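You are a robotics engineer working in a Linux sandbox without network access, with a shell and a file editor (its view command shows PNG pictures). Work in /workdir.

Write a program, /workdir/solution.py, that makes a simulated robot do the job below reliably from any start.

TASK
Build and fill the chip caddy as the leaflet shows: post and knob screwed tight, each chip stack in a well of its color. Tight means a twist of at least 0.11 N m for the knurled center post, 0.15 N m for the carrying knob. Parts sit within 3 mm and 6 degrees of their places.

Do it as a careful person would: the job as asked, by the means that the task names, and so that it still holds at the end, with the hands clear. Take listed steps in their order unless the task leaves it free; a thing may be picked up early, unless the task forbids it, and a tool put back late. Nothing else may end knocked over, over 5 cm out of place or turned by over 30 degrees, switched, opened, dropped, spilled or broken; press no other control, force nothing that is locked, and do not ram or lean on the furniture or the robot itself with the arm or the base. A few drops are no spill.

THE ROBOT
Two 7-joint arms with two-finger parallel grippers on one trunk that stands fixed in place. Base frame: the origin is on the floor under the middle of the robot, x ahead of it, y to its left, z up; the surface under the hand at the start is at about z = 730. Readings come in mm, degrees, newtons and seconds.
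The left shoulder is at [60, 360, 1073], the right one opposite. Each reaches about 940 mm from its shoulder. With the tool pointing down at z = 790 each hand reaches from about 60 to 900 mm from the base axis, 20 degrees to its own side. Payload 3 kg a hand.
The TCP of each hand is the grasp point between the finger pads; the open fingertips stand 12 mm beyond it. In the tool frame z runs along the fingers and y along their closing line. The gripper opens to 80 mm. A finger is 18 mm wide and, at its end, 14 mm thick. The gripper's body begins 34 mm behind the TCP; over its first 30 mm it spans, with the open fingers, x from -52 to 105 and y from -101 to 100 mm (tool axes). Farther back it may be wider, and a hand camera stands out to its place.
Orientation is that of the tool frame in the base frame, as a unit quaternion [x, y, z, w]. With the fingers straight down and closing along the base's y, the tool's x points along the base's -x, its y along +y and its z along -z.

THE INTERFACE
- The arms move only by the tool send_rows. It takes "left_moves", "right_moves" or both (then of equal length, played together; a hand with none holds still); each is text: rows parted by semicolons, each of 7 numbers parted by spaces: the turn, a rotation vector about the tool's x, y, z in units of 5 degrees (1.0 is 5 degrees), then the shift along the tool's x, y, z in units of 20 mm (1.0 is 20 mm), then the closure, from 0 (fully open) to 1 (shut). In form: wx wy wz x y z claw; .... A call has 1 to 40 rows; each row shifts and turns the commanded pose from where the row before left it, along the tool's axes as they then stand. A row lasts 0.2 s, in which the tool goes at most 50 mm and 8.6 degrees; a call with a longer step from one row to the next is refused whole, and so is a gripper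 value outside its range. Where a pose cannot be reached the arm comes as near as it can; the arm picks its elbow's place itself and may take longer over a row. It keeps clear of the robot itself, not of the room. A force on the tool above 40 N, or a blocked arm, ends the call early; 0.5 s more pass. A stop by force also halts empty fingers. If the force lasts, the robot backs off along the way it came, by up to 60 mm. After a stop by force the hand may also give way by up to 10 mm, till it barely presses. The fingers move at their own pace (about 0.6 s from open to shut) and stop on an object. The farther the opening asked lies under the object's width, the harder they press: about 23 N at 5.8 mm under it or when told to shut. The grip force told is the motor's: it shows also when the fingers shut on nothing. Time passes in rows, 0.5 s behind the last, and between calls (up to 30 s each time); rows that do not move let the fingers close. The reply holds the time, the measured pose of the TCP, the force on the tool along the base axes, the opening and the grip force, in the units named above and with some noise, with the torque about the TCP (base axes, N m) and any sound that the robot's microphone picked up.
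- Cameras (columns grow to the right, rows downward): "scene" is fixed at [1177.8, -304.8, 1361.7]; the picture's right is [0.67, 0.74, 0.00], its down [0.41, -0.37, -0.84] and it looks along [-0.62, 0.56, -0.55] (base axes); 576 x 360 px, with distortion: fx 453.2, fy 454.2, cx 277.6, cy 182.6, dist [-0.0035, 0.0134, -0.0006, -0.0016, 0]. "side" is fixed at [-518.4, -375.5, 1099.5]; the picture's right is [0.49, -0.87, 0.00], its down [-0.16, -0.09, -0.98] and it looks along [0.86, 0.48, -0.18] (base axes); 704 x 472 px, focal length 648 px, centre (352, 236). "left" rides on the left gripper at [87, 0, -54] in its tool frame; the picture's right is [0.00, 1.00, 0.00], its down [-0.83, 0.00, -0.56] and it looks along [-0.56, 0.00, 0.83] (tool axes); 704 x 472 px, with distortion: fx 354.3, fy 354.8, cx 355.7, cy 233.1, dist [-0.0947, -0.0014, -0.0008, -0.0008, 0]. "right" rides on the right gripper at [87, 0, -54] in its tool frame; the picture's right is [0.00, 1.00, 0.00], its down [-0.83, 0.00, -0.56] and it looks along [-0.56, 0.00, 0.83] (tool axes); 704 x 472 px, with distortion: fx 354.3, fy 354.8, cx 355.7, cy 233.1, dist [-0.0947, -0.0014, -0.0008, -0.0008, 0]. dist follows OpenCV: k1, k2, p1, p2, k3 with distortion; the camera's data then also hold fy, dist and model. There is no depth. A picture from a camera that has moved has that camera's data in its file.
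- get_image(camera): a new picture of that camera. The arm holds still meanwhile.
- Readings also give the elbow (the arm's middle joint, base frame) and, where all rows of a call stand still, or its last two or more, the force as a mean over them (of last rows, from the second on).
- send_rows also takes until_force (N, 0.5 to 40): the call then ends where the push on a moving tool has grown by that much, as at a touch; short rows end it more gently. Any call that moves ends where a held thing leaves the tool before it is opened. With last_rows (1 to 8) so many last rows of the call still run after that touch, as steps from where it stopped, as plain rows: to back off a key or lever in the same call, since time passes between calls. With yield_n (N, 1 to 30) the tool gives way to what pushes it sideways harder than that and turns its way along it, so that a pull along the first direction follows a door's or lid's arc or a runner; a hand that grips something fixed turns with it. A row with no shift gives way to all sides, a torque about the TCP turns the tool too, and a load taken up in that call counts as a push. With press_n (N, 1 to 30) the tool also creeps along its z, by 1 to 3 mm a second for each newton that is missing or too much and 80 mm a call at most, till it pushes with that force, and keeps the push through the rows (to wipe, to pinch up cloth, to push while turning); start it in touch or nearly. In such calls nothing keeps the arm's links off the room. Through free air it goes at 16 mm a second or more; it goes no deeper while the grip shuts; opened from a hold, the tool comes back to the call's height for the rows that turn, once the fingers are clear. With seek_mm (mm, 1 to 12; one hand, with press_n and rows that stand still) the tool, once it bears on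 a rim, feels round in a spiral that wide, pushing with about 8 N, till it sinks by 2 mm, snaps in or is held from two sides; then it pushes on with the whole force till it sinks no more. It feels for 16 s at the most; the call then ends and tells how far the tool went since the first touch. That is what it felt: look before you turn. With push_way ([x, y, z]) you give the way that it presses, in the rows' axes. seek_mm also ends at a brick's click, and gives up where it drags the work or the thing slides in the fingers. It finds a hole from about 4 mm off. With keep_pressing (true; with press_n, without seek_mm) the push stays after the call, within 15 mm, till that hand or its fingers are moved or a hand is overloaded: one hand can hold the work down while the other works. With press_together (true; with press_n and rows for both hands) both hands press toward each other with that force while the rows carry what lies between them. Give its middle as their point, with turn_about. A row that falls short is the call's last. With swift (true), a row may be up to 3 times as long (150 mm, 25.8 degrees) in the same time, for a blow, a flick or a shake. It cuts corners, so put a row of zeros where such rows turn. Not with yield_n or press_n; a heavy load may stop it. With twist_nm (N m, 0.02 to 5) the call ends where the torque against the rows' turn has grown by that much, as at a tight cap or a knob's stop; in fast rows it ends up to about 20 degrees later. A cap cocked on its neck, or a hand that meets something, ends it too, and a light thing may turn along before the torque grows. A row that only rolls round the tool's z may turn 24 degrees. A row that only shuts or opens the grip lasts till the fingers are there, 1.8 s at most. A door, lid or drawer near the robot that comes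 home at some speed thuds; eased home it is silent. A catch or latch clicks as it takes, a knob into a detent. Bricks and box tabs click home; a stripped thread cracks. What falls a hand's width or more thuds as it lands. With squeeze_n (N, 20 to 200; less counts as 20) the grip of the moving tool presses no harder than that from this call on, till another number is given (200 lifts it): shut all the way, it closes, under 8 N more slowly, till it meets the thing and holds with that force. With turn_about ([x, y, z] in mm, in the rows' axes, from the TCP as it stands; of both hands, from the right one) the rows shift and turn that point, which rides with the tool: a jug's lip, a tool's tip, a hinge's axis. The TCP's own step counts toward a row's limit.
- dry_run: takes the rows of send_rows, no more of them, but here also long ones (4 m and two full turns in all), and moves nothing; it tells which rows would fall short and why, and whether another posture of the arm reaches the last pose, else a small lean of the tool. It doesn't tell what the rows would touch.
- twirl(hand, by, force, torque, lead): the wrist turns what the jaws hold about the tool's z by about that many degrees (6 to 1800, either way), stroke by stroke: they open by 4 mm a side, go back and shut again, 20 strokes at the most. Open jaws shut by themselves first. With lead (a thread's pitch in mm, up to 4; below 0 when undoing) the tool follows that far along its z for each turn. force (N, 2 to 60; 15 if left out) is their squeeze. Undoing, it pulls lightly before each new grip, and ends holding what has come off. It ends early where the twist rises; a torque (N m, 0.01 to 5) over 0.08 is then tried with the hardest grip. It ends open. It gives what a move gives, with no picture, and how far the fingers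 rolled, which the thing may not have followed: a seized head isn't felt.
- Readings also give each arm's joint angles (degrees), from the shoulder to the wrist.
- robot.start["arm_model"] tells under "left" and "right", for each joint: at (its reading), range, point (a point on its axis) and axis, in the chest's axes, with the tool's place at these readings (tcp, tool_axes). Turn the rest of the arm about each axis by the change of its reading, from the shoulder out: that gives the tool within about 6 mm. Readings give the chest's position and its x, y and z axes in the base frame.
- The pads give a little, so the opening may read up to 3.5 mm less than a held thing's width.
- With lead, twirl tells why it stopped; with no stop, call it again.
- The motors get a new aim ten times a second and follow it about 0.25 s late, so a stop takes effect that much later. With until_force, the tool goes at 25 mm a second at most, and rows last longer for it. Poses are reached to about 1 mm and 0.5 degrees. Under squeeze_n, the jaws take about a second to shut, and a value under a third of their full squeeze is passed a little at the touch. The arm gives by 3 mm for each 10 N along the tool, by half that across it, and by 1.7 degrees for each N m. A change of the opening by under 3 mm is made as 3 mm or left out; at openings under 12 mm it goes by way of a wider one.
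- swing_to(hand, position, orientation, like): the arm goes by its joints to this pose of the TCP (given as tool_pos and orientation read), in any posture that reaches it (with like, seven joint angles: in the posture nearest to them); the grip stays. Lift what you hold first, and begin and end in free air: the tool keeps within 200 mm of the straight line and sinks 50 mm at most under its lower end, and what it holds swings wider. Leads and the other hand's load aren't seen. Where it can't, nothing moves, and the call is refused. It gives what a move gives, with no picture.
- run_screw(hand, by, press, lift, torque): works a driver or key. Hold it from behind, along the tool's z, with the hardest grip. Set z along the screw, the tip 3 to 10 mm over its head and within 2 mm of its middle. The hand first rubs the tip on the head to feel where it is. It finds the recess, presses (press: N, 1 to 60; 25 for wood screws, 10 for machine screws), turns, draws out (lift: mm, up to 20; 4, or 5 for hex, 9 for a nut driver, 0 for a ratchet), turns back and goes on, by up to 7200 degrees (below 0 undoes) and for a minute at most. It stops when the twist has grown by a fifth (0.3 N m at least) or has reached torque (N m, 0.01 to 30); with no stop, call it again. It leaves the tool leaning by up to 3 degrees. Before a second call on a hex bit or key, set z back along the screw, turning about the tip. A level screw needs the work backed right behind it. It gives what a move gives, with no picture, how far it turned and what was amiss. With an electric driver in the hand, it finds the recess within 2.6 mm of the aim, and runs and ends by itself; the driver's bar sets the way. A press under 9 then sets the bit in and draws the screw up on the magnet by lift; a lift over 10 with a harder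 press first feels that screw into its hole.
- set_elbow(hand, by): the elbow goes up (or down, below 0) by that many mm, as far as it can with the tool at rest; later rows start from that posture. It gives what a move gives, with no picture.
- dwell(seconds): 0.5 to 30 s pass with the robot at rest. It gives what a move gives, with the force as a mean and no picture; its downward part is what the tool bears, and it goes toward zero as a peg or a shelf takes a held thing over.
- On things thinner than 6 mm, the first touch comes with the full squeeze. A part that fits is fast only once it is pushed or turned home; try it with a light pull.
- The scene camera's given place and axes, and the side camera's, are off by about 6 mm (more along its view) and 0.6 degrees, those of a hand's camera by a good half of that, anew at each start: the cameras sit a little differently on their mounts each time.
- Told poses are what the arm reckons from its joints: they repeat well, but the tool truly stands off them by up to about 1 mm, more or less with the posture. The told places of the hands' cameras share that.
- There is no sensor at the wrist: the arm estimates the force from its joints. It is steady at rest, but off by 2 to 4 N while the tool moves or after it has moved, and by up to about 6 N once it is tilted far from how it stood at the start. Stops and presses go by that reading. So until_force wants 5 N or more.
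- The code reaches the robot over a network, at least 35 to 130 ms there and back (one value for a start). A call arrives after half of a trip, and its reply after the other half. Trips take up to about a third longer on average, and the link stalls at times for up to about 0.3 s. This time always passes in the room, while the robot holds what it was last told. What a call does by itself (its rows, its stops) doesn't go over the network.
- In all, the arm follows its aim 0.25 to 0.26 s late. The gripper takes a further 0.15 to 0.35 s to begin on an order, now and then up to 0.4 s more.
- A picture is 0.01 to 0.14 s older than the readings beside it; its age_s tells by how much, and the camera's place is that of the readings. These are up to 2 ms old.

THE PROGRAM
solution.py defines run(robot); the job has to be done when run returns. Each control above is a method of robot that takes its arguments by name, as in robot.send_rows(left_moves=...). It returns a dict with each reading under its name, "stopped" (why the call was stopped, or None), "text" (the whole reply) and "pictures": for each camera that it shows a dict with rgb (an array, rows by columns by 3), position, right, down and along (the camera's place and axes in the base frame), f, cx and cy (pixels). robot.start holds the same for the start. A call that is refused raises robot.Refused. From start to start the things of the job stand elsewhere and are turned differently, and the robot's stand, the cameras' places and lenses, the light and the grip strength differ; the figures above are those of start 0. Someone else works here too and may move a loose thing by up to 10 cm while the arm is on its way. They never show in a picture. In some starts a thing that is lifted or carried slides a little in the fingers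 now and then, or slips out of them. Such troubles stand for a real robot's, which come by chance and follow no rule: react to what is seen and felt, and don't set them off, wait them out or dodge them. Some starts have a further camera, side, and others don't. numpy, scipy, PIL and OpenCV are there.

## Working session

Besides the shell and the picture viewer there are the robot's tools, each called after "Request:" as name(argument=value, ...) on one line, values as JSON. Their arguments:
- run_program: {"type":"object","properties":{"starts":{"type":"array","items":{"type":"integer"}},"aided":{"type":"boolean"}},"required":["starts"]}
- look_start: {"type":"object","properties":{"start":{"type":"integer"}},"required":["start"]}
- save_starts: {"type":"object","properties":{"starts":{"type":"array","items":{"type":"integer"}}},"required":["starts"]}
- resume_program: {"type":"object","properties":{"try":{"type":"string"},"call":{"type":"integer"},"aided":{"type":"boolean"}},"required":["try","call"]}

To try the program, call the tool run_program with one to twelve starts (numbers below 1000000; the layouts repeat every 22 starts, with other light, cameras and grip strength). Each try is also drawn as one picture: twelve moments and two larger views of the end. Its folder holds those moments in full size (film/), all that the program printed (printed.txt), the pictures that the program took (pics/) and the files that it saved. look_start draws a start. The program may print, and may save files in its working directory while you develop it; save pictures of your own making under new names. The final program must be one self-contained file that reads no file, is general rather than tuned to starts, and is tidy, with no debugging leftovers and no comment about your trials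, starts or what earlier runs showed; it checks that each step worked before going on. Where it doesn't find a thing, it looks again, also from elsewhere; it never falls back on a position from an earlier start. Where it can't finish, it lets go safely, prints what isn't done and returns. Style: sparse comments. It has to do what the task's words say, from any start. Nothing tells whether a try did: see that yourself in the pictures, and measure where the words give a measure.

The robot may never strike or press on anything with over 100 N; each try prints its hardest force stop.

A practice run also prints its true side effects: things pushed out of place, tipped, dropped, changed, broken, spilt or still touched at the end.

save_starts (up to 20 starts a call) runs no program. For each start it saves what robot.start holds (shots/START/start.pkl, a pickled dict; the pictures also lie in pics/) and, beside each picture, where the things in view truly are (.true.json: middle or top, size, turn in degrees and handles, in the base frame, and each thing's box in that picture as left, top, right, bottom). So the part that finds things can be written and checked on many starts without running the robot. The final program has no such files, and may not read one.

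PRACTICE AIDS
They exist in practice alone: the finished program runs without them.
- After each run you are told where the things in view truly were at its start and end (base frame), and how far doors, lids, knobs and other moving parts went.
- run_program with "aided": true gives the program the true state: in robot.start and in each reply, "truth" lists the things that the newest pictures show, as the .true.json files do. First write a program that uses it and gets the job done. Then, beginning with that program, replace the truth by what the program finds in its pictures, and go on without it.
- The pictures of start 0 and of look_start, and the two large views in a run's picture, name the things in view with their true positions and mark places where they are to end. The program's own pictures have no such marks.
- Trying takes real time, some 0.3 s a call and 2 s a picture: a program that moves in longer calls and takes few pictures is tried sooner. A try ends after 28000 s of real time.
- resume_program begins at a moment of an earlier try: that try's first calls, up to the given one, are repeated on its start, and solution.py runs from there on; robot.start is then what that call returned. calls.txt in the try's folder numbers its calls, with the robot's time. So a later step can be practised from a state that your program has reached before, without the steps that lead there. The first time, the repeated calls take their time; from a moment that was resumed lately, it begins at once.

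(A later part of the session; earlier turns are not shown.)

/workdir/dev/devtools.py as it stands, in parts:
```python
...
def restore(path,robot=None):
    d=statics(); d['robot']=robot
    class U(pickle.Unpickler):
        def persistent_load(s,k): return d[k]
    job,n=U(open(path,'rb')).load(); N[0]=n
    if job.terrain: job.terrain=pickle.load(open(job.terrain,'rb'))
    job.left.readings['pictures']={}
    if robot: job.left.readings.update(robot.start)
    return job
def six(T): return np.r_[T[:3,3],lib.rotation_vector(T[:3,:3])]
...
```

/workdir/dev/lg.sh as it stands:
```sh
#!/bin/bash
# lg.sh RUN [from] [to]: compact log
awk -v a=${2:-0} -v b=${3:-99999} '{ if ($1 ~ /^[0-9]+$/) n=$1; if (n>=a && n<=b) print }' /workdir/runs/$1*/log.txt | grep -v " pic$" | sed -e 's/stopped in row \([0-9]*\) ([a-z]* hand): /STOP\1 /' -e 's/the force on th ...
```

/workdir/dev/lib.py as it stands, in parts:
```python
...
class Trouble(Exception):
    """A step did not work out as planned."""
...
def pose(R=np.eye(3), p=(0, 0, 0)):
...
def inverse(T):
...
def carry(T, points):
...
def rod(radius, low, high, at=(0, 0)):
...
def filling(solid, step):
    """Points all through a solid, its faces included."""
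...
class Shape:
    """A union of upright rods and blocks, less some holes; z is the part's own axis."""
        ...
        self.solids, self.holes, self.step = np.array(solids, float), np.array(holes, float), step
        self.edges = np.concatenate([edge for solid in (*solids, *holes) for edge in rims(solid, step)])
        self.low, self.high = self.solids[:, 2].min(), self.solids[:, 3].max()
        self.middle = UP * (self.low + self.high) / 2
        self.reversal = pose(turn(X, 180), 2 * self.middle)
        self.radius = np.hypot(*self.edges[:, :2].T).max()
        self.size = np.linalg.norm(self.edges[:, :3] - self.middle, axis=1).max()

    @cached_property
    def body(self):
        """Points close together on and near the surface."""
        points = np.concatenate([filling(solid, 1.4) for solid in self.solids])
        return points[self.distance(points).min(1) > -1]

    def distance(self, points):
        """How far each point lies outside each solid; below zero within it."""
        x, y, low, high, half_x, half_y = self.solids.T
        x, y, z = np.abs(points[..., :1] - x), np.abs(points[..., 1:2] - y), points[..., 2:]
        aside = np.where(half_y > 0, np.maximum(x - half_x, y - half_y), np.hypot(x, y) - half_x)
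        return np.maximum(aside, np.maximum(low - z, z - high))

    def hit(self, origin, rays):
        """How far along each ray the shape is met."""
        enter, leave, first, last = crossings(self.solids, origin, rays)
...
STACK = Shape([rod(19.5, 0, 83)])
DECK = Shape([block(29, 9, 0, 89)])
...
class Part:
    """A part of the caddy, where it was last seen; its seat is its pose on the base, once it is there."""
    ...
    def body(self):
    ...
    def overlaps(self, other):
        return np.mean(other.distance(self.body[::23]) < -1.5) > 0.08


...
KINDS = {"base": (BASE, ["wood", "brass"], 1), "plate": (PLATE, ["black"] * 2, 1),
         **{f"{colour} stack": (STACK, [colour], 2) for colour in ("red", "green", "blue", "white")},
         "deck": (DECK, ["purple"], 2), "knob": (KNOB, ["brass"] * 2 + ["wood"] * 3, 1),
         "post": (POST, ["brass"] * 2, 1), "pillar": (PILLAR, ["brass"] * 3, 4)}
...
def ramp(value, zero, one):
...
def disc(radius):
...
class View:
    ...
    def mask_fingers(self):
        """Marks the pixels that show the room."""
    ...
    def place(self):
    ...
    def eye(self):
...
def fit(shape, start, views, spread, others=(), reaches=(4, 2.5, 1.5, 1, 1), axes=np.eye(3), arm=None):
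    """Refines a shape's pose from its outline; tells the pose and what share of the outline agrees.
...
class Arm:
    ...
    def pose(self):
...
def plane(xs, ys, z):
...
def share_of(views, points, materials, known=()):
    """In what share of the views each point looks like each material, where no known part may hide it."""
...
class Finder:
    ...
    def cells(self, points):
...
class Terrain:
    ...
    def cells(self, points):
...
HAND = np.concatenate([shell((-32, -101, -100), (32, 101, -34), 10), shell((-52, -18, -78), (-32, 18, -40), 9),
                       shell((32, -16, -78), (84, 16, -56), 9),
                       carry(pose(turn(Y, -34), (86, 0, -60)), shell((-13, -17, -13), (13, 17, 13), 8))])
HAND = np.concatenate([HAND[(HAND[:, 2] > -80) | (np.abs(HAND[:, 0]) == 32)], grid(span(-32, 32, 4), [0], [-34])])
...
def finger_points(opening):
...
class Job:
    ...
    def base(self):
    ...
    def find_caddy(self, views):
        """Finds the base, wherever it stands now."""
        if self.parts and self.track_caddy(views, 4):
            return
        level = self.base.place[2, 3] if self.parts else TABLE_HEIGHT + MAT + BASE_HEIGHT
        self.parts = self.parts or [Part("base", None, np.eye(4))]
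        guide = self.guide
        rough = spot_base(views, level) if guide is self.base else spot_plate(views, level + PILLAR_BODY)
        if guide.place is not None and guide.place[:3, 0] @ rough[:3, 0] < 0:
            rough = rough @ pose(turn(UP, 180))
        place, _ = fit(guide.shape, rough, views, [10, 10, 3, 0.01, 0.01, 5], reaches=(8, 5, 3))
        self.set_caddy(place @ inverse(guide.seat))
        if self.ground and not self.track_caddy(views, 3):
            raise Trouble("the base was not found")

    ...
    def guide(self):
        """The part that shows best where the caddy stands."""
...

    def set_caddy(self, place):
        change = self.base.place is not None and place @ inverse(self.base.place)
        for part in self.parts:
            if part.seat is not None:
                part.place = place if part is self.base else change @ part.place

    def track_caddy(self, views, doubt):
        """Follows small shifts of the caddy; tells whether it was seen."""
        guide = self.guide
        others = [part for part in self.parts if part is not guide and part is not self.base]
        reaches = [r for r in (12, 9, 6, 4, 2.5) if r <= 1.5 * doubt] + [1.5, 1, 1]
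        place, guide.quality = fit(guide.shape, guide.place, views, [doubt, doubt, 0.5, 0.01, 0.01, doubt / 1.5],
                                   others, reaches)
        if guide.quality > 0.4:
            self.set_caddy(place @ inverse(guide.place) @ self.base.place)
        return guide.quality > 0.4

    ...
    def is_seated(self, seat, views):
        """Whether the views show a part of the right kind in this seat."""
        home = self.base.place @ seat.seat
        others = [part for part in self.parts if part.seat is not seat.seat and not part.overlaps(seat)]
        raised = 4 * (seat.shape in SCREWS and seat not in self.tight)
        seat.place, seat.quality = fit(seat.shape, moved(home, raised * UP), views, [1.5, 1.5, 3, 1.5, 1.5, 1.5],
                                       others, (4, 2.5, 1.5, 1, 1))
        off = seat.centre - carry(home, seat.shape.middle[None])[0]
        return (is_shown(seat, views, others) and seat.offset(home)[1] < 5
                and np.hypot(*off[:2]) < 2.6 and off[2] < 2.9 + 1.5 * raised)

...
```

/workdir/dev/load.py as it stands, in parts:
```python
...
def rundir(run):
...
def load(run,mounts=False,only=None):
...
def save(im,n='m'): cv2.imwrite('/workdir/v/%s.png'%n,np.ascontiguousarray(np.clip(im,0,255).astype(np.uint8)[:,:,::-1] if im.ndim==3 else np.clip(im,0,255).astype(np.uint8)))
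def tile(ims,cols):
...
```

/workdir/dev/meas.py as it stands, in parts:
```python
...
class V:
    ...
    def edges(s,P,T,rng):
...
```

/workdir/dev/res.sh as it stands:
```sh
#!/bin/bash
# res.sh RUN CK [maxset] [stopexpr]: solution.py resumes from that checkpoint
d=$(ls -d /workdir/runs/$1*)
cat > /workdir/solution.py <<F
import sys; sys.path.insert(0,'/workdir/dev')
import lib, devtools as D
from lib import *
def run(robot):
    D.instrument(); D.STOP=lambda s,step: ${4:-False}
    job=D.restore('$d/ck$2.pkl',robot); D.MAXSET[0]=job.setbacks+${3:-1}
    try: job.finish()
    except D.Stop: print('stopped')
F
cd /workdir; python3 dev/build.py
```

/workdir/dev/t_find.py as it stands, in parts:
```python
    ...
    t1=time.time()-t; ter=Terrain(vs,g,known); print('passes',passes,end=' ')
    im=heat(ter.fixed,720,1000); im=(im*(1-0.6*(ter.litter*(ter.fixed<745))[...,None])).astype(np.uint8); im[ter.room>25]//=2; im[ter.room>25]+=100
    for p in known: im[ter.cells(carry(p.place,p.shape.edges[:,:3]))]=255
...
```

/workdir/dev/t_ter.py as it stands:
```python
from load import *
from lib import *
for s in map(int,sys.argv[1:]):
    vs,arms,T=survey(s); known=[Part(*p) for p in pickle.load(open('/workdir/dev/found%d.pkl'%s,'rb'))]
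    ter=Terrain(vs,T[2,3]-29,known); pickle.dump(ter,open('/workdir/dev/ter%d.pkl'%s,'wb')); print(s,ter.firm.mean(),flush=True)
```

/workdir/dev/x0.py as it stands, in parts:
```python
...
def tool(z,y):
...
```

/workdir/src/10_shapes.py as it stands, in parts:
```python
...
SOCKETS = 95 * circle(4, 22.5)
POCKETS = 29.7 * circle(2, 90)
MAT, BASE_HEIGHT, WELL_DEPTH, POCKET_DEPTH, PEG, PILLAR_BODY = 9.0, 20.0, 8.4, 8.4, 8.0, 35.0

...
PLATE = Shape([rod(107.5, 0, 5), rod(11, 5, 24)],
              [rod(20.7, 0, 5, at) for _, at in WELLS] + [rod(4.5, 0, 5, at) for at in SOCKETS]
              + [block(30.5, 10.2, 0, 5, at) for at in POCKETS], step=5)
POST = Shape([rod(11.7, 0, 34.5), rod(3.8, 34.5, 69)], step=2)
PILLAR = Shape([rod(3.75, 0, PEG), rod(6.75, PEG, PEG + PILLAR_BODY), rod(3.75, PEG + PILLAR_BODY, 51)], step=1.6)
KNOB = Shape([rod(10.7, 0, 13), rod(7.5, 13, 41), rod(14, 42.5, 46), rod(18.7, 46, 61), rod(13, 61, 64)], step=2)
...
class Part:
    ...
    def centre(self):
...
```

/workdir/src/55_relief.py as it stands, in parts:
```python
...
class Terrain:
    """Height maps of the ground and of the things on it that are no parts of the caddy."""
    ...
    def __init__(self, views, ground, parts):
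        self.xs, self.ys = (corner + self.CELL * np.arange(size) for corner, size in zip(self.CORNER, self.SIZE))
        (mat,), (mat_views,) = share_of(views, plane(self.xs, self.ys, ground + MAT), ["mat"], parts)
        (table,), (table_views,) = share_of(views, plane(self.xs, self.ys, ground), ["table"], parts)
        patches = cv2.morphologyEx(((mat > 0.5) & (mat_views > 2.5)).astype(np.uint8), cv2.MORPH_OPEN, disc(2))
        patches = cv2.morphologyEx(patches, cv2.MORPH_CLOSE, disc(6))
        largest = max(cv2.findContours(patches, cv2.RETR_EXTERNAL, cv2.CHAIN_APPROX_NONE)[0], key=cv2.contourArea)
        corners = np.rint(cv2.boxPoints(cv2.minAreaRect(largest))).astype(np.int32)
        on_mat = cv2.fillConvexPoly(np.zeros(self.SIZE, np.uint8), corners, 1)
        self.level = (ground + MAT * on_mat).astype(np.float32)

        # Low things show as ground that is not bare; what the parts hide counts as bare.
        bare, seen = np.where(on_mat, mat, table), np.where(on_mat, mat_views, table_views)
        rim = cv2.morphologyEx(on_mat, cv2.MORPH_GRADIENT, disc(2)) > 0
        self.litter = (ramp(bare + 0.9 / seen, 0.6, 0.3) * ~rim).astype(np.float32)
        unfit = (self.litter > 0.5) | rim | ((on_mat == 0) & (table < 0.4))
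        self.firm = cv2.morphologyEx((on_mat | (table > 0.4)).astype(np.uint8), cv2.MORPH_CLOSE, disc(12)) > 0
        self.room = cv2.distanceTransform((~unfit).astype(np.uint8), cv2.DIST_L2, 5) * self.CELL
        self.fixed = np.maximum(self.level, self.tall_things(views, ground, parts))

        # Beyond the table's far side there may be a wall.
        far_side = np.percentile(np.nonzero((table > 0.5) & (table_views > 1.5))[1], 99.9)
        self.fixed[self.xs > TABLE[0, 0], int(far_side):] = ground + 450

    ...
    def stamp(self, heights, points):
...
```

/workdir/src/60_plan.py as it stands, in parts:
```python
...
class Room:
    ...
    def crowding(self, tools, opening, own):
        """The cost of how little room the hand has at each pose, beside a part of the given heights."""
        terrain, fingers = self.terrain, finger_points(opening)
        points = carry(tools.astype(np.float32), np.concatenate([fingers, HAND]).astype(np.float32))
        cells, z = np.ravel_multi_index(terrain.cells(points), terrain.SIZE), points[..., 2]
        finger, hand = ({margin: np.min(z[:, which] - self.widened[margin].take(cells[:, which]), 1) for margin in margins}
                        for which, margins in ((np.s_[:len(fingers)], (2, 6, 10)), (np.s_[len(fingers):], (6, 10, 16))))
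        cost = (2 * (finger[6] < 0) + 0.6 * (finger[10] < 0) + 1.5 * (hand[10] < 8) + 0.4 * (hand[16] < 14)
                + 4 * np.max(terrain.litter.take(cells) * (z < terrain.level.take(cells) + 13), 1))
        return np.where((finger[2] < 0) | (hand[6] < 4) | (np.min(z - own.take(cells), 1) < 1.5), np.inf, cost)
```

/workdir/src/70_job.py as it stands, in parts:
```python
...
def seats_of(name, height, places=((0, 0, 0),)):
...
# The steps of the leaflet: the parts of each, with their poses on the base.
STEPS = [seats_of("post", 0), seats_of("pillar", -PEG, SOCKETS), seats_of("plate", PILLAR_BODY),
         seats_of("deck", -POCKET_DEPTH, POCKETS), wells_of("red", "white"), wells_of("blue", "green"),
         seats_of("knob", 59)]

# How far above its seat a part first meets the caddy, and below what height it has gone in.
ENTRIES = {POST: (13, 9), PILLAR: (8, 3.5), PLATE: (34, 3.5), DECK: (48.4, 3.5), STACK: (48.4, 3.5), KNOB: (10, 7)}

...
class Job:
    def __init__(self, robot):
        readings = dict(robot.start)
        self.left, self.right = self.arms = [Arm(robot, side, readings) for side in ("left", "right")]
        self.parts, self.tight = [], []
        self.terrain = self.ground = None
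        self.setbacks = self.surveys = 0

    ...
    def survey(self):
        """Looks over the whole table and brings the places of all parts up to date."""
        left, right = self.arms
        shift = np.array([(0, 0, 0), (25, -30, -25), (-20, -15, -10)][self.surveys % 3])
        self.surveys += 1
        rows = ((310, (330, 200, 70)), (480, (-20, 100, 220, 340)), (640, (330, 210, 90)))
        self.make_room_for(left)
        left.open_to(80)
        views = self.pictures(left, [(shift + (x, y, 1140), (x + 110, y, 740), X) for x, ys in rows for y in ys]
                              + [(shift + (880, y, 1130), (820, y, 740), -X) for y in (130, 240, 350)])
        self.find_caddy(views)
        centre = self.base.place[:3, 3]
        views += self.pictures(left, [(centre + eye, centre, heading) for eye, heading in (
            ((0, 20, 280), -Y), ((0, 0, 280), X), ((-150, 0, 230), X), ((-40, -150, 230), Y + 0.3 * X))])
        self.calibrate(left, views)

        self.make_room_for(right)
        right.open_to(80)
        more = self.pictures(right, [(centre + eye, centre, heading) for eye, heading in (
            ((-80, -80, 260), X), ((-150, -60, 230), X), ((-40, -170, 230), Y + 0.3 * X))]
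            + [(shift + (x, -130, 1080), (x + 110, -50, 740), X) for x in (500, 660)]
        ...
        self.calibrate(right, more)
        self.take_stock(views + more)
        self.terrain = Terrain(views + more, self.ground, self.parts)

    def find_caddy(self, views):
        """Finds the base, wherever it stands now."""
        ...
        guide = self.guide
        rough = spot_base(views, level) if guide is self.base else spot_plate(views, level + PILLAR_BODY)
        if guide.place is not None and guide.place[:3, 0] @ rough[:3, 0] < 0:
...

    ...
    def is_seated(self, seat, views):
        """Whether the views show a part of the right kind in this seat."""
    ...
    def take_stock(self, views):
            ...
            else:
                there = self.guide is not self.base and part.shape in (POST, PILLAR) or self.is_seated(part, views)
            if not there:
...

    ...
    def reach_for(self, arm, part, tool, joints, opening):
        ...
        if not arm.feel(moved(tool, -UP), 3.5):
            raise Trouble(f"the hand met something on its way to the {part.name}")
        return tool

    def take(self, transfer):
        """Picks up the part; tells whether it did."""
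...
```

```bash
cd /workdir; python3 - <<'E'
s=open('src/70_job.py').read()
old=s[s.index("    def set_caddy(self, place):"):s.index("    def track_caddy")]
new='''    def set_caddy(self, place):
        """Moves the base and all that is on it, so that the guide is at this place."""
        change = place @ np.linalg.inv(self.guide.place)
        for part in self.parts:
            if part.seat is not None:
                part.place = change @ part.place

'''
s=s.replace(old,new)
s=s.replace("self.set_caddy(place @ inverse(guide.place) @ self.base.place)","self.set_caddy(place)")
s=s.replace('''        self.parts = self.parts or [Part("base", None, np.eye(4))]
''','''        self.parts = self.parts or [Part("base", np.eye(4), np.eye(4))]
''')
s=s.replace("if guide.place is not None and guide.place[:3, 0] @ rough[:3, 0] < 0:","if guide.place[:3, 0] @ rough[:3, 0] < 0:")
s=s.replace("self.set_caddy(place @ inverse(guide.seat))","self.set_caddy(place)")
s=s.replace("and np.hypot(*off[:2]) < 2.6 and off[2] < 2.9 + 1.5 * raised)","and np.hypot(*off[:2]) < 2.6 and off[2] < 2.9 + 1.5 * raised + 2 * (seat.shape in (STACK, DECK)))")
open('src/70_job.py','w').write(s)
s=open('src/10_shapes.py').read()
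s=s.replace('''    def distance(self, points):
        """How far each point lies outside each solid''','''    @cached_property
    def core(self):
        """Points spread through the inside."""
        points = np.concatenate([filling(solid, 3.5) for solid in self.solids])
        return points[self.distance(points).min(1) < -1]

    def distance(self, points):
        """How far each point lies outside each solid''')
s=s.replace("return np.mean(other.distance(self.body[::23]) < -1.5) > 0.08","return np.mean(other.distance(carry(self.place, self.shape.core)) < 0) > 0.15")
open('src/10_shapes.py','w').write(s)
s=open('dev/devtools.py').read()
s=s.replace("    job.left.readings['pictures']={}\n","    job.left.readings['pictures']={}\n    for p in job.parts: p.place=lib.pose(lib.Rotation.from_matrix(p.place[:3,:3]).as_matrix(),p.place[:3,3])\n")
open('dev/devtools.py','w').write(s)
E
grep -n "overlaps" src/*.py; dev/res.sh 021 452 2; cd dev; python3 - <<'E'
from load import *
from lib import *
for k,v in KINDS.items(): print(k,len(v[0].core),end='; ')
for s in range(22,44):
    P=[Part(*p) for p in pickle.load(open('found%d.pkl'%s,'rb'))]
    for i,a in enumerate(P):
        for b in P[:i]:
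            if a.overlaps(b) or b.overlaps(a): print(s,a.name,a.centre,b.name,b.centre)
E
```

```text
src/10_shapes.py:171:    def overlaps(self, other):
src/50_find.py:186:            if any(np.linalg.norm(part.centre - c) < 6 for c in tried) or any(part.overlaps(f[1]) for f in fitted):
src/50_find.py:197:            if count and not any(part.overlaps(other) for other in self.known):
src/70_job.py:199:        others = [part for part in self.parts if part.seat is not seat.seat and not part.overlaps(seat)]
base 14675; plate 3074; red stack 2093; green stack 2093; blue stack 2093; white stack 2093; deck 2000; knob 557; post 351; pillar 92; 22 deck [411.33 319.84 783.98] deck [411.35 319.78 783.99]
40 green stack [ 675.57 -148.79  750.71] green stack [ 675.49 -148.67  750.59]
```

```bash
cd /workdir/dev; export OMP_NUM_THREADS=1 OPENBLAS_NUM_THREADS=1; nohup python3 t_find.py 22 40 > /tmp/f.txt 2>&1 &
```

```text
(no output)
```

Request:
resume_program(try="021_start22", call=452)

```text
start 22: the program ran to its end; ended at 1149 s after 289 calls; force stops 0; side effects: none; picture: runs/026_start22/film.png
truly, at the start (base frame, mm): caddy base middle [588.0, 255.0, 755.0], turned 0.0 degrees; brass pillar middle [779.0, 6.0, 755.0], turned 14.0 degrees; brass pillar middle [650.0, 22.0, 764.0], turned 4.0 degrees; brass pillar middle [740.0, 20.0, 764.0], turned -178.0 degrees; brass pillar middle [743.0, 82.0, 764.0], turned 49.0 degrees; guide plate middle [370.0, 127.0, 751.0], turned 0.0 degrees; white chip stack middle [852.0, 267.0, 780.0], turned -54.0 degrees; red chip stack middle [751.0, 343.0, 780.0], turned 47.0 degrees; green chip stack middle [855.0, 96.0, 780.0], turned 84.0 degrees; blue chip stack middle [751.0, 199.0, 780.0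], turned 141.0 degrees; white chip stack middle [751.0, 127.0, 780.0], turned -172.0 degrees; red chip stack middle [824.0, 199.0, 780.0], turned -125.0 degrees; green chip stack middle [751.0, 271.0, 780.0], turned -78.0 degrees; blue chip stack middle [857.0, 367.0, 780.0], turned -3.0 degrees; purple card deck middle [295.0, 358.0, 783.0], turned 157.0 degrees; purple card deck middle [411.0, 320.0, 783.0], turned 0.0 degrees
truly, at the end (base frame, mm): caddy base middle [587.0, 255.0, 755.0], turned 13.0 degrees; brass pillar middle [509.0, 201.0, 778.0], turned -150.0 degrees; brass pillar middle [665.0, 309.0, 778.0], turned -155.0 degrees; brass pillar middle [641.0, 177.0, 778.0], turned -126.0 degrees; brass pillar middle [533.0, 333.0, 778.0], turned -133.0 degrees; guide plate middle [587.0, 254.0, 808.0], turned -167.0 degrees; white chip stack middle [663.0, 271.0, 792.0], turned 35.0 degrees; red chip stack middle [545.0, 189.0, 792.0], turned 15.0 degrees; green chip stack middle [570.0, 330.0, 792.0], turned 46.0 degrees; blue chip stack middle [652.0, 213.0, 792.0], turned 171.0 degrees; white chip stack middle [511.0, 237.0, 792.0], turned 85.0 degrees; red chip stack middle [629.0, 321.0, 792.0], turned -35.0 degrees; green chip stack middle [604.0, 178.0, 792.0], turned -76.0 degrees; blue chip stack middle [521.0, 297.0, 792.0], turned -132.0 degrees; purple card deck middle [593.0, 225.0, 795.0], turned -168.0 degrees; purple card deck middle [581.0, 284.0, 795.0], turned 13.0 degrees
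Setback: the hand met something on its way to the knob.
Setback: the hand met something on its way to the knob.
Setback: the plate was not found.
stopped
```

```bash
cd /workdir; cat /tmp/f.txt; grep -n CHECKP runs/026*/log.txt | tr '\n' ' '; W=200 dev/lg.sh 026 590 | grep -v "^ [0-9]* . \(swing\)" | cut -c1-150 | tail -50
```

```text
passes 1 22 18 t 2.7 17.6 22.2  gre:1.8/0.59/0 blu:1.6/0.60/0
passes 1 40 18 t 3.1 18.3 23.3 
1:CHECKPOINT 452 clock 2 30:CHECKPOINT 472 clock 91 58:CHECKPOINT 491 clock 160 85:CHECKPOINT 509 clock 235 119:CHECKPOINT 534 clock 328 145:CHECKPOINT 551 clock 399 171:CHECKPOINT 568 clock 460 198:CHECKPOINT 586 clock 540 224:CHECKPOINT 603 clock 602 255:CHECKPOINT 625 clock 701 318:CHECKPOINT 684 clock 850 382:CHECKPOINT 741 clock 981  606 l n1 t953 p=[854.6 94.7 888.9] F=[-0.3, -0.5, -0.5] w=48.6/0.0 (2s)
 607 l n20 U t958 p=[853.1 95.6 819.2] F=[1.0, -1.0, 0.7] w=48.6/0.0 (6s)
 608 l n1 t959 p=[853.1 95.5 819.3] F=[0.5, -2.4, 0.1] w=38.6/21.3 (4s)
 609 l n4 t961 p=[852.9 95.5 854. ] F=[0.7, 0.5, -3.6] w=38.6/21.2 (3s)
 load green stack True q0.79 col0.72 c=[855.1 95.2 814.9] tilt0.3 moved=[ 0.8 0.3 -1.4] 0.3deg err=[ -0.1 0.8 -34.9]
 611 l n2 t962 p=[852.6 95.2 910.5] F=[-0.4, 0.8, -4.1] w=38.6/21.3 (2s)
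 613 l n3 t966 p=[570.7 330.8 898. ] F=[0.3, -0.1, -2.2] w=38.6/21.2 (3s)
 load green stack True q0.82 col0.73 c=[570.6 330.3 859.5] tilt0.5 moved=[-1.3 1.4 0.4] 0.1deg err=[180.4 12.7 -79.5]
 caddy plate True q0.68 col0.74 c=[587.2 255.1 808.4] tilt0.1 moved=[0.6 0.9 0. ] 0.3deg err=[-217.2 -128.1 -57.4]
 615 l n1 t967 p=[568.5 332. 884.3] F=[2.4, -1.7, -3.2] w=38.6/21.1 (2s)
 616 l n1 t968 p=[569.1 330.9 883.9] F=[-0.8, -0.5, -3.0] w=38.6/20.8 (2s)
 617 l n36 U t975 p=[570.3 331.1 841.4] F=[-1.6, -1.9, -2.6] w=38.6/21.3 STOP29 touch (19s)
 618 l n9 U t976 p=[569.7 331.5 840.6] F=[0.3, -0.2, -1.3] w=38.6/20.8 STOP3 touch (3s)
 619 l n1 t976 p=[570.2 330.4 842.9] F=[1.0, -0.5, -2.5] w=38.6/21.2 (2s)
 620 l n1 t977 p=[570.8 331.4 842. ] F=[1.5, -0.2, -1.5] w=38.6/20.5 (3s)
 621 l n10 U t980 p=[569.4 331.2 831.9] F=[-1.0, -0.9, -1.5] w=38.3/21.1 STOP10 touch (8s)
 LOWER True off=[ 0.1 -0.1 0.7]
 622 l n1 t981 p=[569.5 331.2 831.9] F=[-0.9, -0.6, 0.0] w=44.3/0.1 (2s)
 623 l n5 t982 p=[569.5 330.3 900.9] F=[-1.0, -1.9, -0.1] w=44.3/0.0 (2s)
 624 l n1 t984 p=[569.6 330.8 900.9] F=[-1.7, -1.5, -0.9] w=79.9/0.1 (2s)
 caddy plate True q0.61 col0.80 c=[587.1 254.7 808.3] tilt0.1 moved=[-0.1 -0.4 -0.2] 0.1deg err=[-217.1 -127.7 -57.3]
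 seated green stack True q0.83 col0.81 c=[570.3 331.1 794.3] tilt1.0 moved=[0.4 0.8 1.9] 1.0deg err=[180.7 11.9 -14.3]
CHECKPOINT 625 clock 701
TAKE knob [669.1 78.4 756.7] tilt82 left cost12.6 lean60 h51 tilts 26/60 -> seat [586.6 254.2 850.3]
 626 l n1 t986 p=[569.5 330.3 911.5] F=[0.5, -0.5, -0.9] w=79.9/0.1 (2s)
 628 l n3 t990 p=[687.9 85.7 834.7] F=[-0.5, -0.9, -1.1] w=79.9/0.0 (2s)
 there knob True q0.83 col0.59 c=[668.5 77.3 756.1] tilt80.2 moved=[-0.5 -1.1 -0.6] 2.2deg err=
 630 l n1 t991 p=[686.1 84.2 835.1] F=[0.2, -2.7, -2.0] w=47.0/0.0 (2s)
 631 l n20 U t995 p=[687.2 84.2 771.2] F=[0.1, -1.4, 0.7] w=47.0/0.0 STOP18 touch (6s)
 632 l n5 U t997 p=[687.6 83.8 771.2] F=[0.3, 0.3, 0.4] w=47.0/0.1 STOP4 touch (4s)
TROUBLE the hand met something on its way to the knob ['advance', 'take', 'reach_for']
 633 l n1 t998 p=[687. 84.5 771.7] F=[-1.4, -0.1, 4.1] w=52.4/0.1 (4s)
 634 l n6 t1000 p=[686.8 83.9 860.3] F=[-0.4, 0.8, -1.0] w=52.9/0.2 (3s)
 635 l n1 t1001 p=[686.8 83.9 860.7] F=[-0.5, 1.0, -0.9] w=79.9/0.1 (1s)
CHECKPOINT 684 clock 850
TAKE knob [669. 78.2 756.2] tilt80 left cost12.9 lean64 h54 tilts 22/64 -> seat [586.9 253.4 849.7]
 687 l n2 t1080 p=[689.4 86.1 835.8] F=[0.5, -0.7, 1.4] w=79.9/0.0 (1s)
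 there knob True q0.81 col0.66 c=[668.7 77.4 756.2] tilt80.5 moved=[-0.3 -0.8 0. ] 0.3deg err=
 689 l n1 t1081 p=[688.9 86. 835.4] F=[1.2, -2.3, 0.2] w=47.8/0.1 (2s)
 690 l n20 U t1086 p=[688.6 84.3 770.5] F=[-0.3, 0.8, -0.9] w=47.8/0.0 STOP19 touch (6s)
 691 l n4 U t1087 p=[689. 84.3 770.2] F=[-0.5, 0.1, -2.1] w=47.8/0.1 STOP4 touch (4s)
TROUBLE the hand met something on its way to the knob ['advance', 'take', 'reach_for']
 692 l n1 t1088 p=[688.5 84.8 770.7] F=[0.9, 0.2, 1.7] w=53.7/0.0 (2s)
 693 l n6 t1090 p=[688.3 84.7 860.6] F=[1.4, -1.6, -2.3] w=54.0/0.0 (2s)
 694 l n1 t1091 p=[688.3 84.7 860.6] F=[1.2, -1.9, -1.7] w=79.9/0.0 (1s)
 seated plate False q0.58 col0.81 c=[587.4 254.3 808.2] tilt0.3 moved=[0.4 1.3 2.9] 0.3deg err=[-217.4 -127.3 -57.2]
 seated plate False q0.58 col0.81 c=[587.4 254.3 808.2] tilt0.3 moved=[0.4 1.3 2.9] 0.3deg err=[-217.4 -127.3 -57.2]
 there plate False q0.05 col0.35 c=[200. 84. 752.1] tilt0.0 moved=[0. 0. 0.] 0.0deg err=[170. 43. -1.1]
CHECKPOINT 741 clock 981
TROUBLE the plate was not found ['advance']
```

```bash
cd /workdir/dev; python3 look.py 026 629 688 z; grep "STOP\|stopped in" ../runs/026*/log.txt | tail -4 | cut -c1-250
```

```text
 631 l send_ n20 {'until_force': 6} t995 p=[687.2  84.2 771.2] F=[0.1, -1.4, 0.7] w=47.0/0.0 stopped in row 18 (left hand): the force on the tool changed by as much as   (6s)
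 632 l send_ n5 {'until_force': 6} t997 p=[687.6  83.8 771.2] F=[0.3, 0.3, 0.4] w=47.0/0.1 stopped in row 4 (left hand): the force on the tool changed by as much as w  (4s)
 690 l send_ n20 {'until_force': 6} t1086 p=[688.6  84.3 770.5] F=[-0.3, 0.8, -0.9] w=47.8/0.0 stopped in row 19 (left hand): the force on the tool changed by as much as   (6s)
 691 l send_ n4 {'until_force': 6} t1087 p=[689.   84.3 770.2] F=[-0.5, 0.1, -2.1] w=47.8/0.1 stopped in row 4 (left hand): the force on the tool changed by as much as w  (4s)
```

View /workdir/v/m.png

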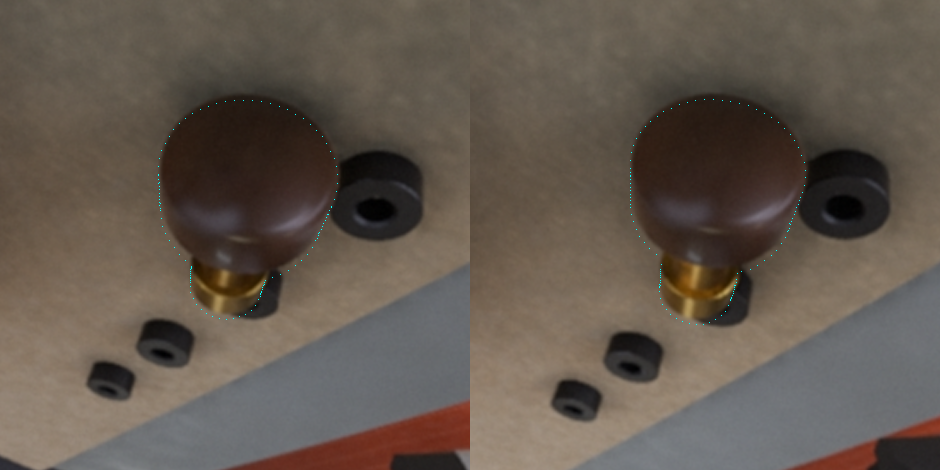

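```bash
cd /workdir/dev; cat > t_hit.py <<'E'
from load import *
from lib import *
import devtools as D
job=D.restore(rundir('026')+'/ck625.pkl')
vs,arms=load('026',mounts=True,only=[629,688]+list(range(636,684))); arms['left'].white=job.left.white; arms['right'].white=job.right.white
for v in vs: v.mask_fingers()
V={v.n:v for v in vs}
for n,p in ((629,(687.2,84.2,771.2)),(688,(688.6,84.3,770.5))):
    T=V[n].tool.copy(); T[:3,3]=p; print(T)
    for nm,pts in (('hand',HAND),('fing',finger_points(47))):
        W=carry(T,pts); print(nm,'lowest',W[W[:,2].argmin()])
        for part in job.parts:
            d=part.distance(W)
            if d.min()<25: print('   ',part.name,part.centre,d.min().round(1),pts[d.argmin()])
b=job.base.place[:3,3]
for x in (-70,-12,46,104):
    for h in (9,13,17):
        S=Shape([rod(11,0,h)],step=2); pl,q=fit(S,pose(p=(588+x,55,739)),vs,[3,3,.05,.01,.01,.01],job.parts,(4,2.5,1.5,1)); print(x,h,pl[:3,3],round(q,2),end=' | ')
    print()
E
python3 t_hit.py
```

```text
[[  0.8   0.4  -0.4 687.2]
 [  0.5  -0.9   0.   84.2]
 [ -0.4  -0.3  -0.9 771.2]
 [  0.    0.    0.    1. ]]
hand lowest [771.1  11.5 764. ]
    green stack [603.6 178.5 793.7] 19.7 [ -32. -101.  -34.]
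    blue stack [652.1 212.2 794. ] 20.2 [  22.9 -101.   -34. ]
    knob [669.1  78.4 756.7] 18.8 [  8.   0. -34.]
    pillar [640.6 176.6 778.2] 22.5 [   4.6 -101.   -34. ]
    plate [587.1 254.7 808.3] 15.2 [  32. -101.  -34.]
fing lowest [705.3  57.  747.5]
    knob [669.1  78.4 756.7] 3.9 [ 4.5 23.5 12. ]
[[  0.8   0.4  -0.4 688.6]
 [  0.5  -0.9   0.1  84.3]
 [ -0.3  -0.2  -0.9 770.5]
 [  0.    0.    0.    1. ]]
hand lowest [772.1  10.8 768.5]
    green stack [603.6 178.5 793.7] 17.8 [ -32. -101.  -34.]
    blue stack [652.1 212.2 794. ] 20.1 [  22.9 -101.   -34. ]
    knob [669.1  78.4 756.7] 18.5 [ 12.   0. -34.]
    pillar [640.6 176.6 778.2] 22.0 [   4.6 -101.   -34. ]
    plate [587.1 254.7 808.3] 17.0 [  32. -101.  -34.]
fing lowest [708.4  57.6 747.6]
    knob [669.1  78.4 756.7] 4.7 [ 9.  23.5  8. ]
-70 9 [518.2  54.7 739. ] 0.9 | -70 13 [518.1  54.8 739. ] 0.72 | -70 17 [518.2  54.7 739. ] 0.66 | 
-12 9 [576.2  54.6 739. ] 0.9 | -12 13 [576.2  54.7 739. ] 0.75 | -12 17 [576.2  54.5 739. ] 0.64 | 
46 9 [634.6  54.7 739. ] 0.84 | 46 13 [634.5  54.8 739. ] 0.72 | 46 17 [634.6  54.8 739. ] 0.61 | 
104 9 [692.4  54.4 739. ] 0.83 | 104 13 [692.2  54.6 739. ] 0.7 | 104 17 [692.3  54.6 739. ] 0.54 | 
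```

```bash
cd /workdir/dev; cat > t_lit.py <<'E'
from load import *
from lib import *
ims=[]
for s in map(int,sys.argv[1:]):
    ter=pickle.load(open('ter%d.pkl'%s,'rb')); P=[Part(*p) for p in pickle.load(open('found%d.pkl'%s,'rb'))]
    im=np.stack([ter.litter*255,(ter.level-ter.level.min())*6,(ter.fixed>ter.level+5)*200],-1).astype(np.uint8)
    for p in P: im[ter.cells(carry(p.place,p.shape.edges[:,:3]))]=(150,150,150)
    b=P[0].centre; i,j=ter.cells(b); ims.append(cv2.resize(im[i-175:i+200,j-170:j+100][::-1,::-1],None,fx=1.3,fy=1.3,interpolation=cv2.INTER_AREA))
save(tile(ims,4))
E
python3 t_lit.py 22 24 26 30 36 40 41 43
```

```text
(no output)
```

View /workdir/v/m.png

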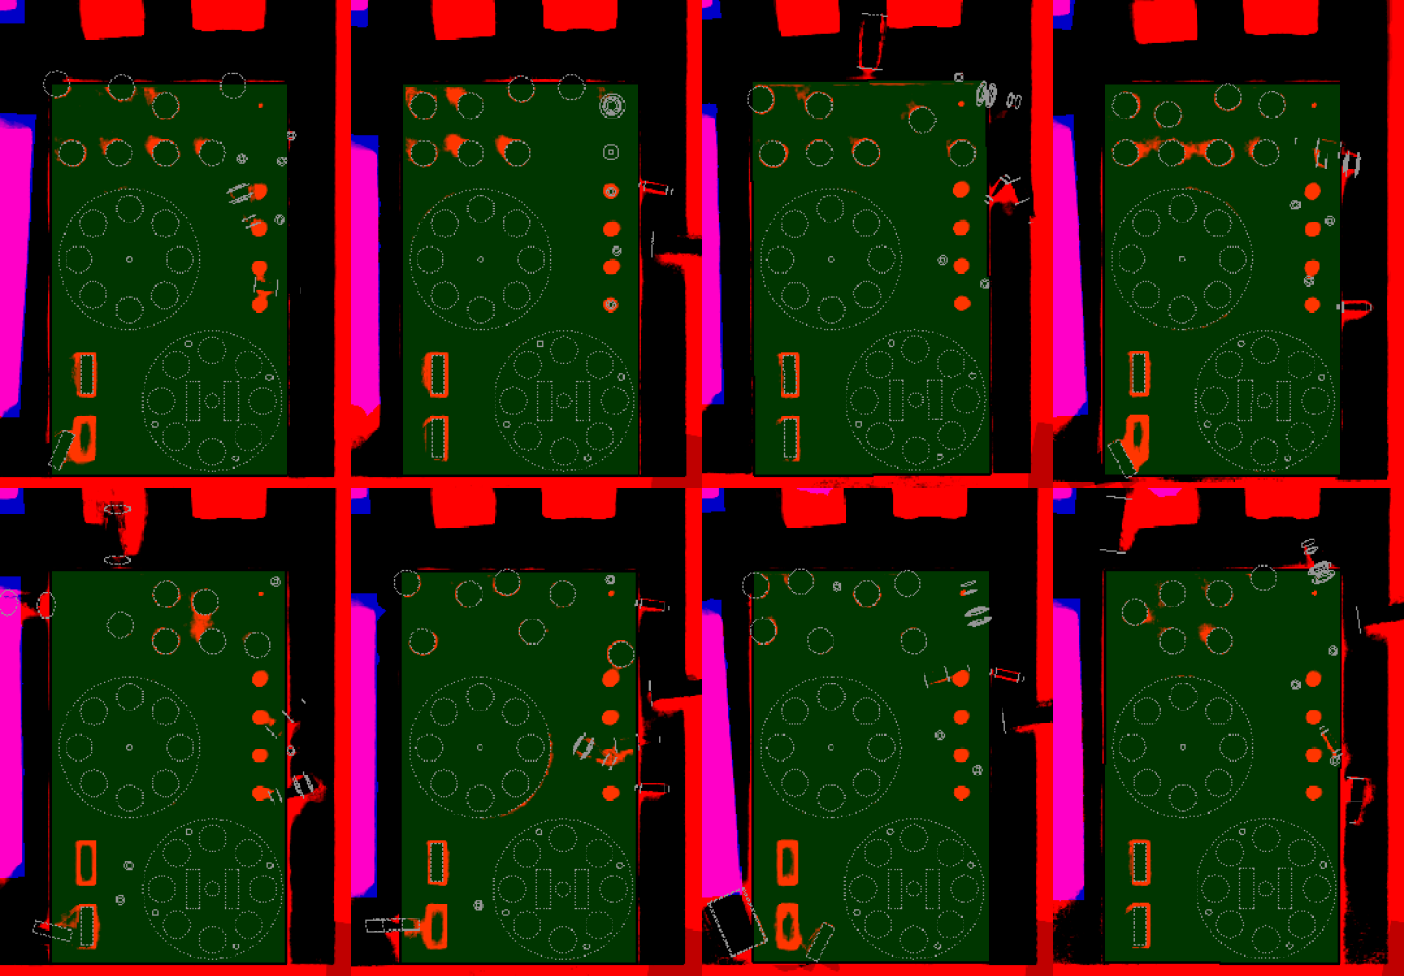

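```bash
cd /workdir; grep -h "TAKE\|LOWER\|seated [ppk]" runs/0{14,20,21}*/log.txt | cut -c1-130 | head -40
```

```text
   seated post False q0.10 col0.09 c=[587.6 254.6 804.5] tilt4.1 moved=[-0.5  0.2  9.8] 4.1deg err=
TAKE post [544.4  26.8 751.8] tilt90 left cost7.9 lean55 h34 tilts 35/55 -> seat [588.1 254.3 794.6]
   LOWER True off=[-0.1 -0.2  6.4]
   seated post True q0.91 col0.95 c=[586.5 253.8 800. ] tilt0.0 moved=[0.  0.1 6.1] 0.0deg err=
   seated post False q0.10 col0.09 c=[588.5 204.5 804. ] tilt4.0 moved=[ 0.9 -0.3  9.7] 4.0deg err=
TAKE post [758.3 -34.9 751.8] tilt73 right cost7.0 lean-90 h26 tilts 17/0 -> spot [524.   60.  751.5]
   LOWER True off=[-0.5  0.1 -0.9]
TAKE post [517.4  55.5 751.6] tilt90 left cost7.3 lean61 h34 tilts 29/61 -> seat [587.6 204.8 794.3]
   seated post False q0.10 col0.08 c=[589.5 206.4 804.3] tilt3.5 moved=[1.7 1.3 9.5] 3.5deg err=
TAKE post [507.   46.2 751.5] tilt90 left cost7.9 lean61 h34 tilts 29/61 -> seat [587.8 205.1 794.8]
   seated post False q0.13 col0.09 c=[589.6 201.2 802.7] tilt5.3 moved=[-0.6  2.   9.1] 5.3deg err=
TAKE post [563.5  22.1 751.1] tilt90 left cost12.2 lean61 h34 tilts 29/61 -> seat [590.2 199.2 793.6]
   seated post False q0.11 col0.09 c=[590.5 200.1 803.2] tilt4.7 moved=[0.3 0.7 9.8] 4.7deg err=
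TAKE post [537.4 197.2 772.6] tilt90 left cost6.9 lean58 h34 tilts 32/58 -> seat [590.2 199.3 793.5]
   seated post True q0.78 col0.83 c=[587.4 253.5 795. ] tilt0.2 moved=[ 0.1 -0.   0.9] 0.2deg err=
TAKE pillar [649.9  22.  765.6] tilt0 left cost2.0 lean0 h30 tilts 0/0 -> seat [665.  308.2 777.1]
   LOWER True off=[ 0.2 -0.2  1.9]
   seated pillar True q0.66 col0.46 c=[665.7 309.  776.5] tilt0.6 moved=[ 0.7  0.2 -0.2] 0.6deg err=[  77.3 -227.   -12.5]
TAKE pillar [740.3  19.7 765.6] tilt0 left cost2.4 lean0 h30 tilts 0/0 -> seat [642.1 176.4 776.7]
   LOWER True off=[ 0.7 -0.4  1.7]
   seated pillar True q0.73 col0.73 c=[642.  176.3 776.9] tilt0.3 moved=[ 0.3  0.1 -0.2] 0.3deg err=[101.  -94.3 -12.9]
TAKE pillar [743.3  81.3 765.6] tilt0 left cost3.2 lean30 h30 tilts 30/30 -> seat [532.3 331.5 777.1]
TAKE pillar [743.3  81.3 765.6] tilt0 left cost3.2 lean30 h30 tilts 30/30 -> seat [532.3 331.5 777.1]
   LOWER True off=[-0.2 -0.3  1.8]
   seated pillar True q0.71 col0.76 c=[532.9 332.1 777.4] tilt0.6 moved=[0.5 0.2 0.5] 0.6deg err=[ 210.1 -250.1  -13.4]
TAKE pillar [779.    5.7 756.6] tilt0 left cost3.4 lean15 h30 tilts 15/15 -> seat [509.3 199.6 777. ]
   LOWER True off=[-1.  -1.   2.7]
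   seated pillar True q0.68 col0.89 c=[509.6 200.1 776.3] tilt0.5 moved=[ 0.  -0.  -0.4] 0.5deg err=[ 140.4 -178.1  -12.3]
TAKE plate [370.5 126.6 752. ] tilt0 left cost2.2 lean0 h16 tilts 0/0 -> seat [587.4 254.5 806.1]
TAKE plate [368.8 133.  752.1] tilt0 left cost1.9 lean0 h16 tilts 0/0 -> seat [587.4 254.5 806.1]
   seated plate False q0.11 col0.10 c=[586.5 254.3 806.5] tilt1.4 moved=[-0.7  0.1 -0.5] 1.4deg err=[-216.5 -127.3  -55.5]
TAKE plate [359.8 181.2 752.1] tilt0 left cost2.5 lean0 h16 tilts 0/0 -> seat [587.2 254.1 807. ]
   LOWER True off=[0.6 0.5 1.9]
   seated plate True q0.62 col0.75 c=[587.3 254.5 808.9] tilt0.1 moved=[0.5 0.6 2. ] 0.1deg err=[-217.3 -127.5  -57.9]
TAKE deck [411.8 319.8 784.6] tilt0 left cost1.9 lean0 h80 tilts 15/15 -> seat [580.4 282.9 796. ]
   LOWER True off=[-0.2 -0.3 -1. ]
TAKE deck [296.3 358.1 784.6] tilt0 left cost3.7 lean0 h80 tilts 0/0 -> seat [593.3 224.9 795.9]
```

```bash
cd /workdir; python3 - <<'E'
def sub(f,*pairs):
    s=open('src/'+f).read()
    for a,b in pairs:
        assert s.count(a)==1,(f,a,s.count(a)); s=s.replace(a,b)
    open('src/'+f,'w').write(s)
open('dev/ed.py','w').write('''def sub(f,*pairs):
    p='/workdir/src/'+f; s=open(p).read()
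    for a,b in pairs:
        assert s.count(a)==1,(f,a,s.count(a)); s=s.replace(a,b)
    open(p,'w').write(s)
''')
sub('55_relief.py',
('''        self.litter = (ramp(bare + 0.9 / seen, 0.6, 0.3) * ~rim).astype(np.float32)
        unfit = (self.litter > 0.5) | rim | ((on_mat == 0) & (table < 0.4))
''','''        litter = ramp(bare + 0.9 / seen, 0.6, 0.3) * ~rim
        unfit = (litter > 0.5) | rim | ((on_mat == 0) & (table < 0.4))

        # The black holders on the mat cannot be mistaken for shadows, so they count for more.
        (black,), _ = share_of(views, plane(self.xs, self.ys, ground + MAT + 6), ["black"], parts)
        black *= on_mat
        for part in parts:
            if part.shape.size > 100:
                black[np.linalg.norm(plane(self.xs, self.ys, part.centre[2]) - part.centre, axis=2) < 114] = 0
        self.litter = (3 * litter + 14 * cv2.dilate(ramp(black, 0.5, 0.7), disc(1))).astype(np.float32)
'''))
sub('60_plan.py',("+ 4 * np.max(terrain.litter.take(cells) * (z < terrain.level.take(cells) + 13), 1))","+ np.max(terrain.litter.take(cells) * (z < terrain.level.take(cells) + 11), 1))"))
sub('10_shapes.py',("MAT, BASE_HEIGHT, WELL_DEPTH, POCKET_DEPTH, PEG, PILLAR_BODY = 9.0, 20.0, 8.4, 8.4, 8.0, 35.0","MAT, BASE_HEIGHT, WELL_DEPTH, POCKET_DEPTH, SOCKET_DEPTH, PLATE_LEVEL = 9.0, 20.0, 8.4, 8.4, 6.2, 36.8"),
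("PILLAR = Shape([rod(3.75, 0, PEG), rod(6.75, PEG, PEG + PILLAR_BODY), rod(3.75, PEG + PILLAR_BODY, 51)], step=1.6)","PILLAR = Shape([rod(3.75, 0, 8), rod(6.75, 8, 43), rod(3.75, 43, 51)], step=1.6)"))
sub('70_job.py',
('seats_of("pillar", -PEG, SOCKETS), seats_of("plate", PILLAR_BODY),','seats_of("pillar", -SOCKET_DEPTH, SOCKETS), seats_of("plate", PLATE_LEVEL),'),
('seats_of("knob", 59)]','seats_of("knob", PLATE_LEVEL + PLATE.high)]'),
('level + PILLAR_BODY)','level + PLATE_LEVEL)'),
("DECK: (48.4, 3.5), STACK: (48.4, 3.5), KNOB: (10, 7)}","DECK: (50, 3.5), STACK: (50, 3.5), KNOB: (9, 6)}"),
("there = self.guide is not self.base and part.shape in (POST, PILLAR) or self.is_seated(part, views)",
 "there = self.guide is not self.base and part.shape in (POST, PILLAR, PLATE) or self.is_seated(part, views)"),
("        self.terrain = Terrain(views + more, self.ground, self.parts)\n","        self.terrain = Terrain(views + more, self.ground, self.parts)\n        self.terrain.stamp(self.terrain.fixed, self.bumps)\n"),
("        self.parts, self.tight = [], []\n","        self.parts, self.tight, self.bumps = [], [], np.zeros((0, 3))\n"),
('''            raise Trouble(f"the hand met something on its way to the {part.name}")
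''','''            tips = carry(arm.pose, finger_points(opening))
            self.bumps = np.r_[self.bumps, tips[tips[:, 2] < min(tips[:, 2].min() + 2, self.ground + 25)]]
            raise Trouble(f"the hand met something on its way to the {part.name}")
'''))
s=open('dev/devtools.py').read()
s=s.replace("    job.left.readings['pictures']={}\n","    job.left.readings['pictures']={}\n    job.__dict__.setdefault('bumps',np.zeros((0,3)))\n")
open('dev/devtools.py','w').write(s)
E
grep -n "PEG\|PILLAR_BODY" src/*.py; python3 dev/build.py; cd dev; sed -i 's/ter.litter\*255/np.clip(ter.litter*18,0,255)/' t_lit.py; sed -i 's/0.6\*(ter.litter\*/0.6*(np.minimum(ter.litter,1)*/' t_find.py; export OMP_NUM_THREADS=1 OPENBLAS_NUM_THREADS=1; (python3 t_ter.py $(seq 22 32) > /tmp/a.txt 2>&1 & python3 t_ter.py $(seq 33 43) > /tmp/b.txt 2>&1; wait); python3 t_lit.py 22 24 26 30 36 40 41 43
```

```text
(no output)
```

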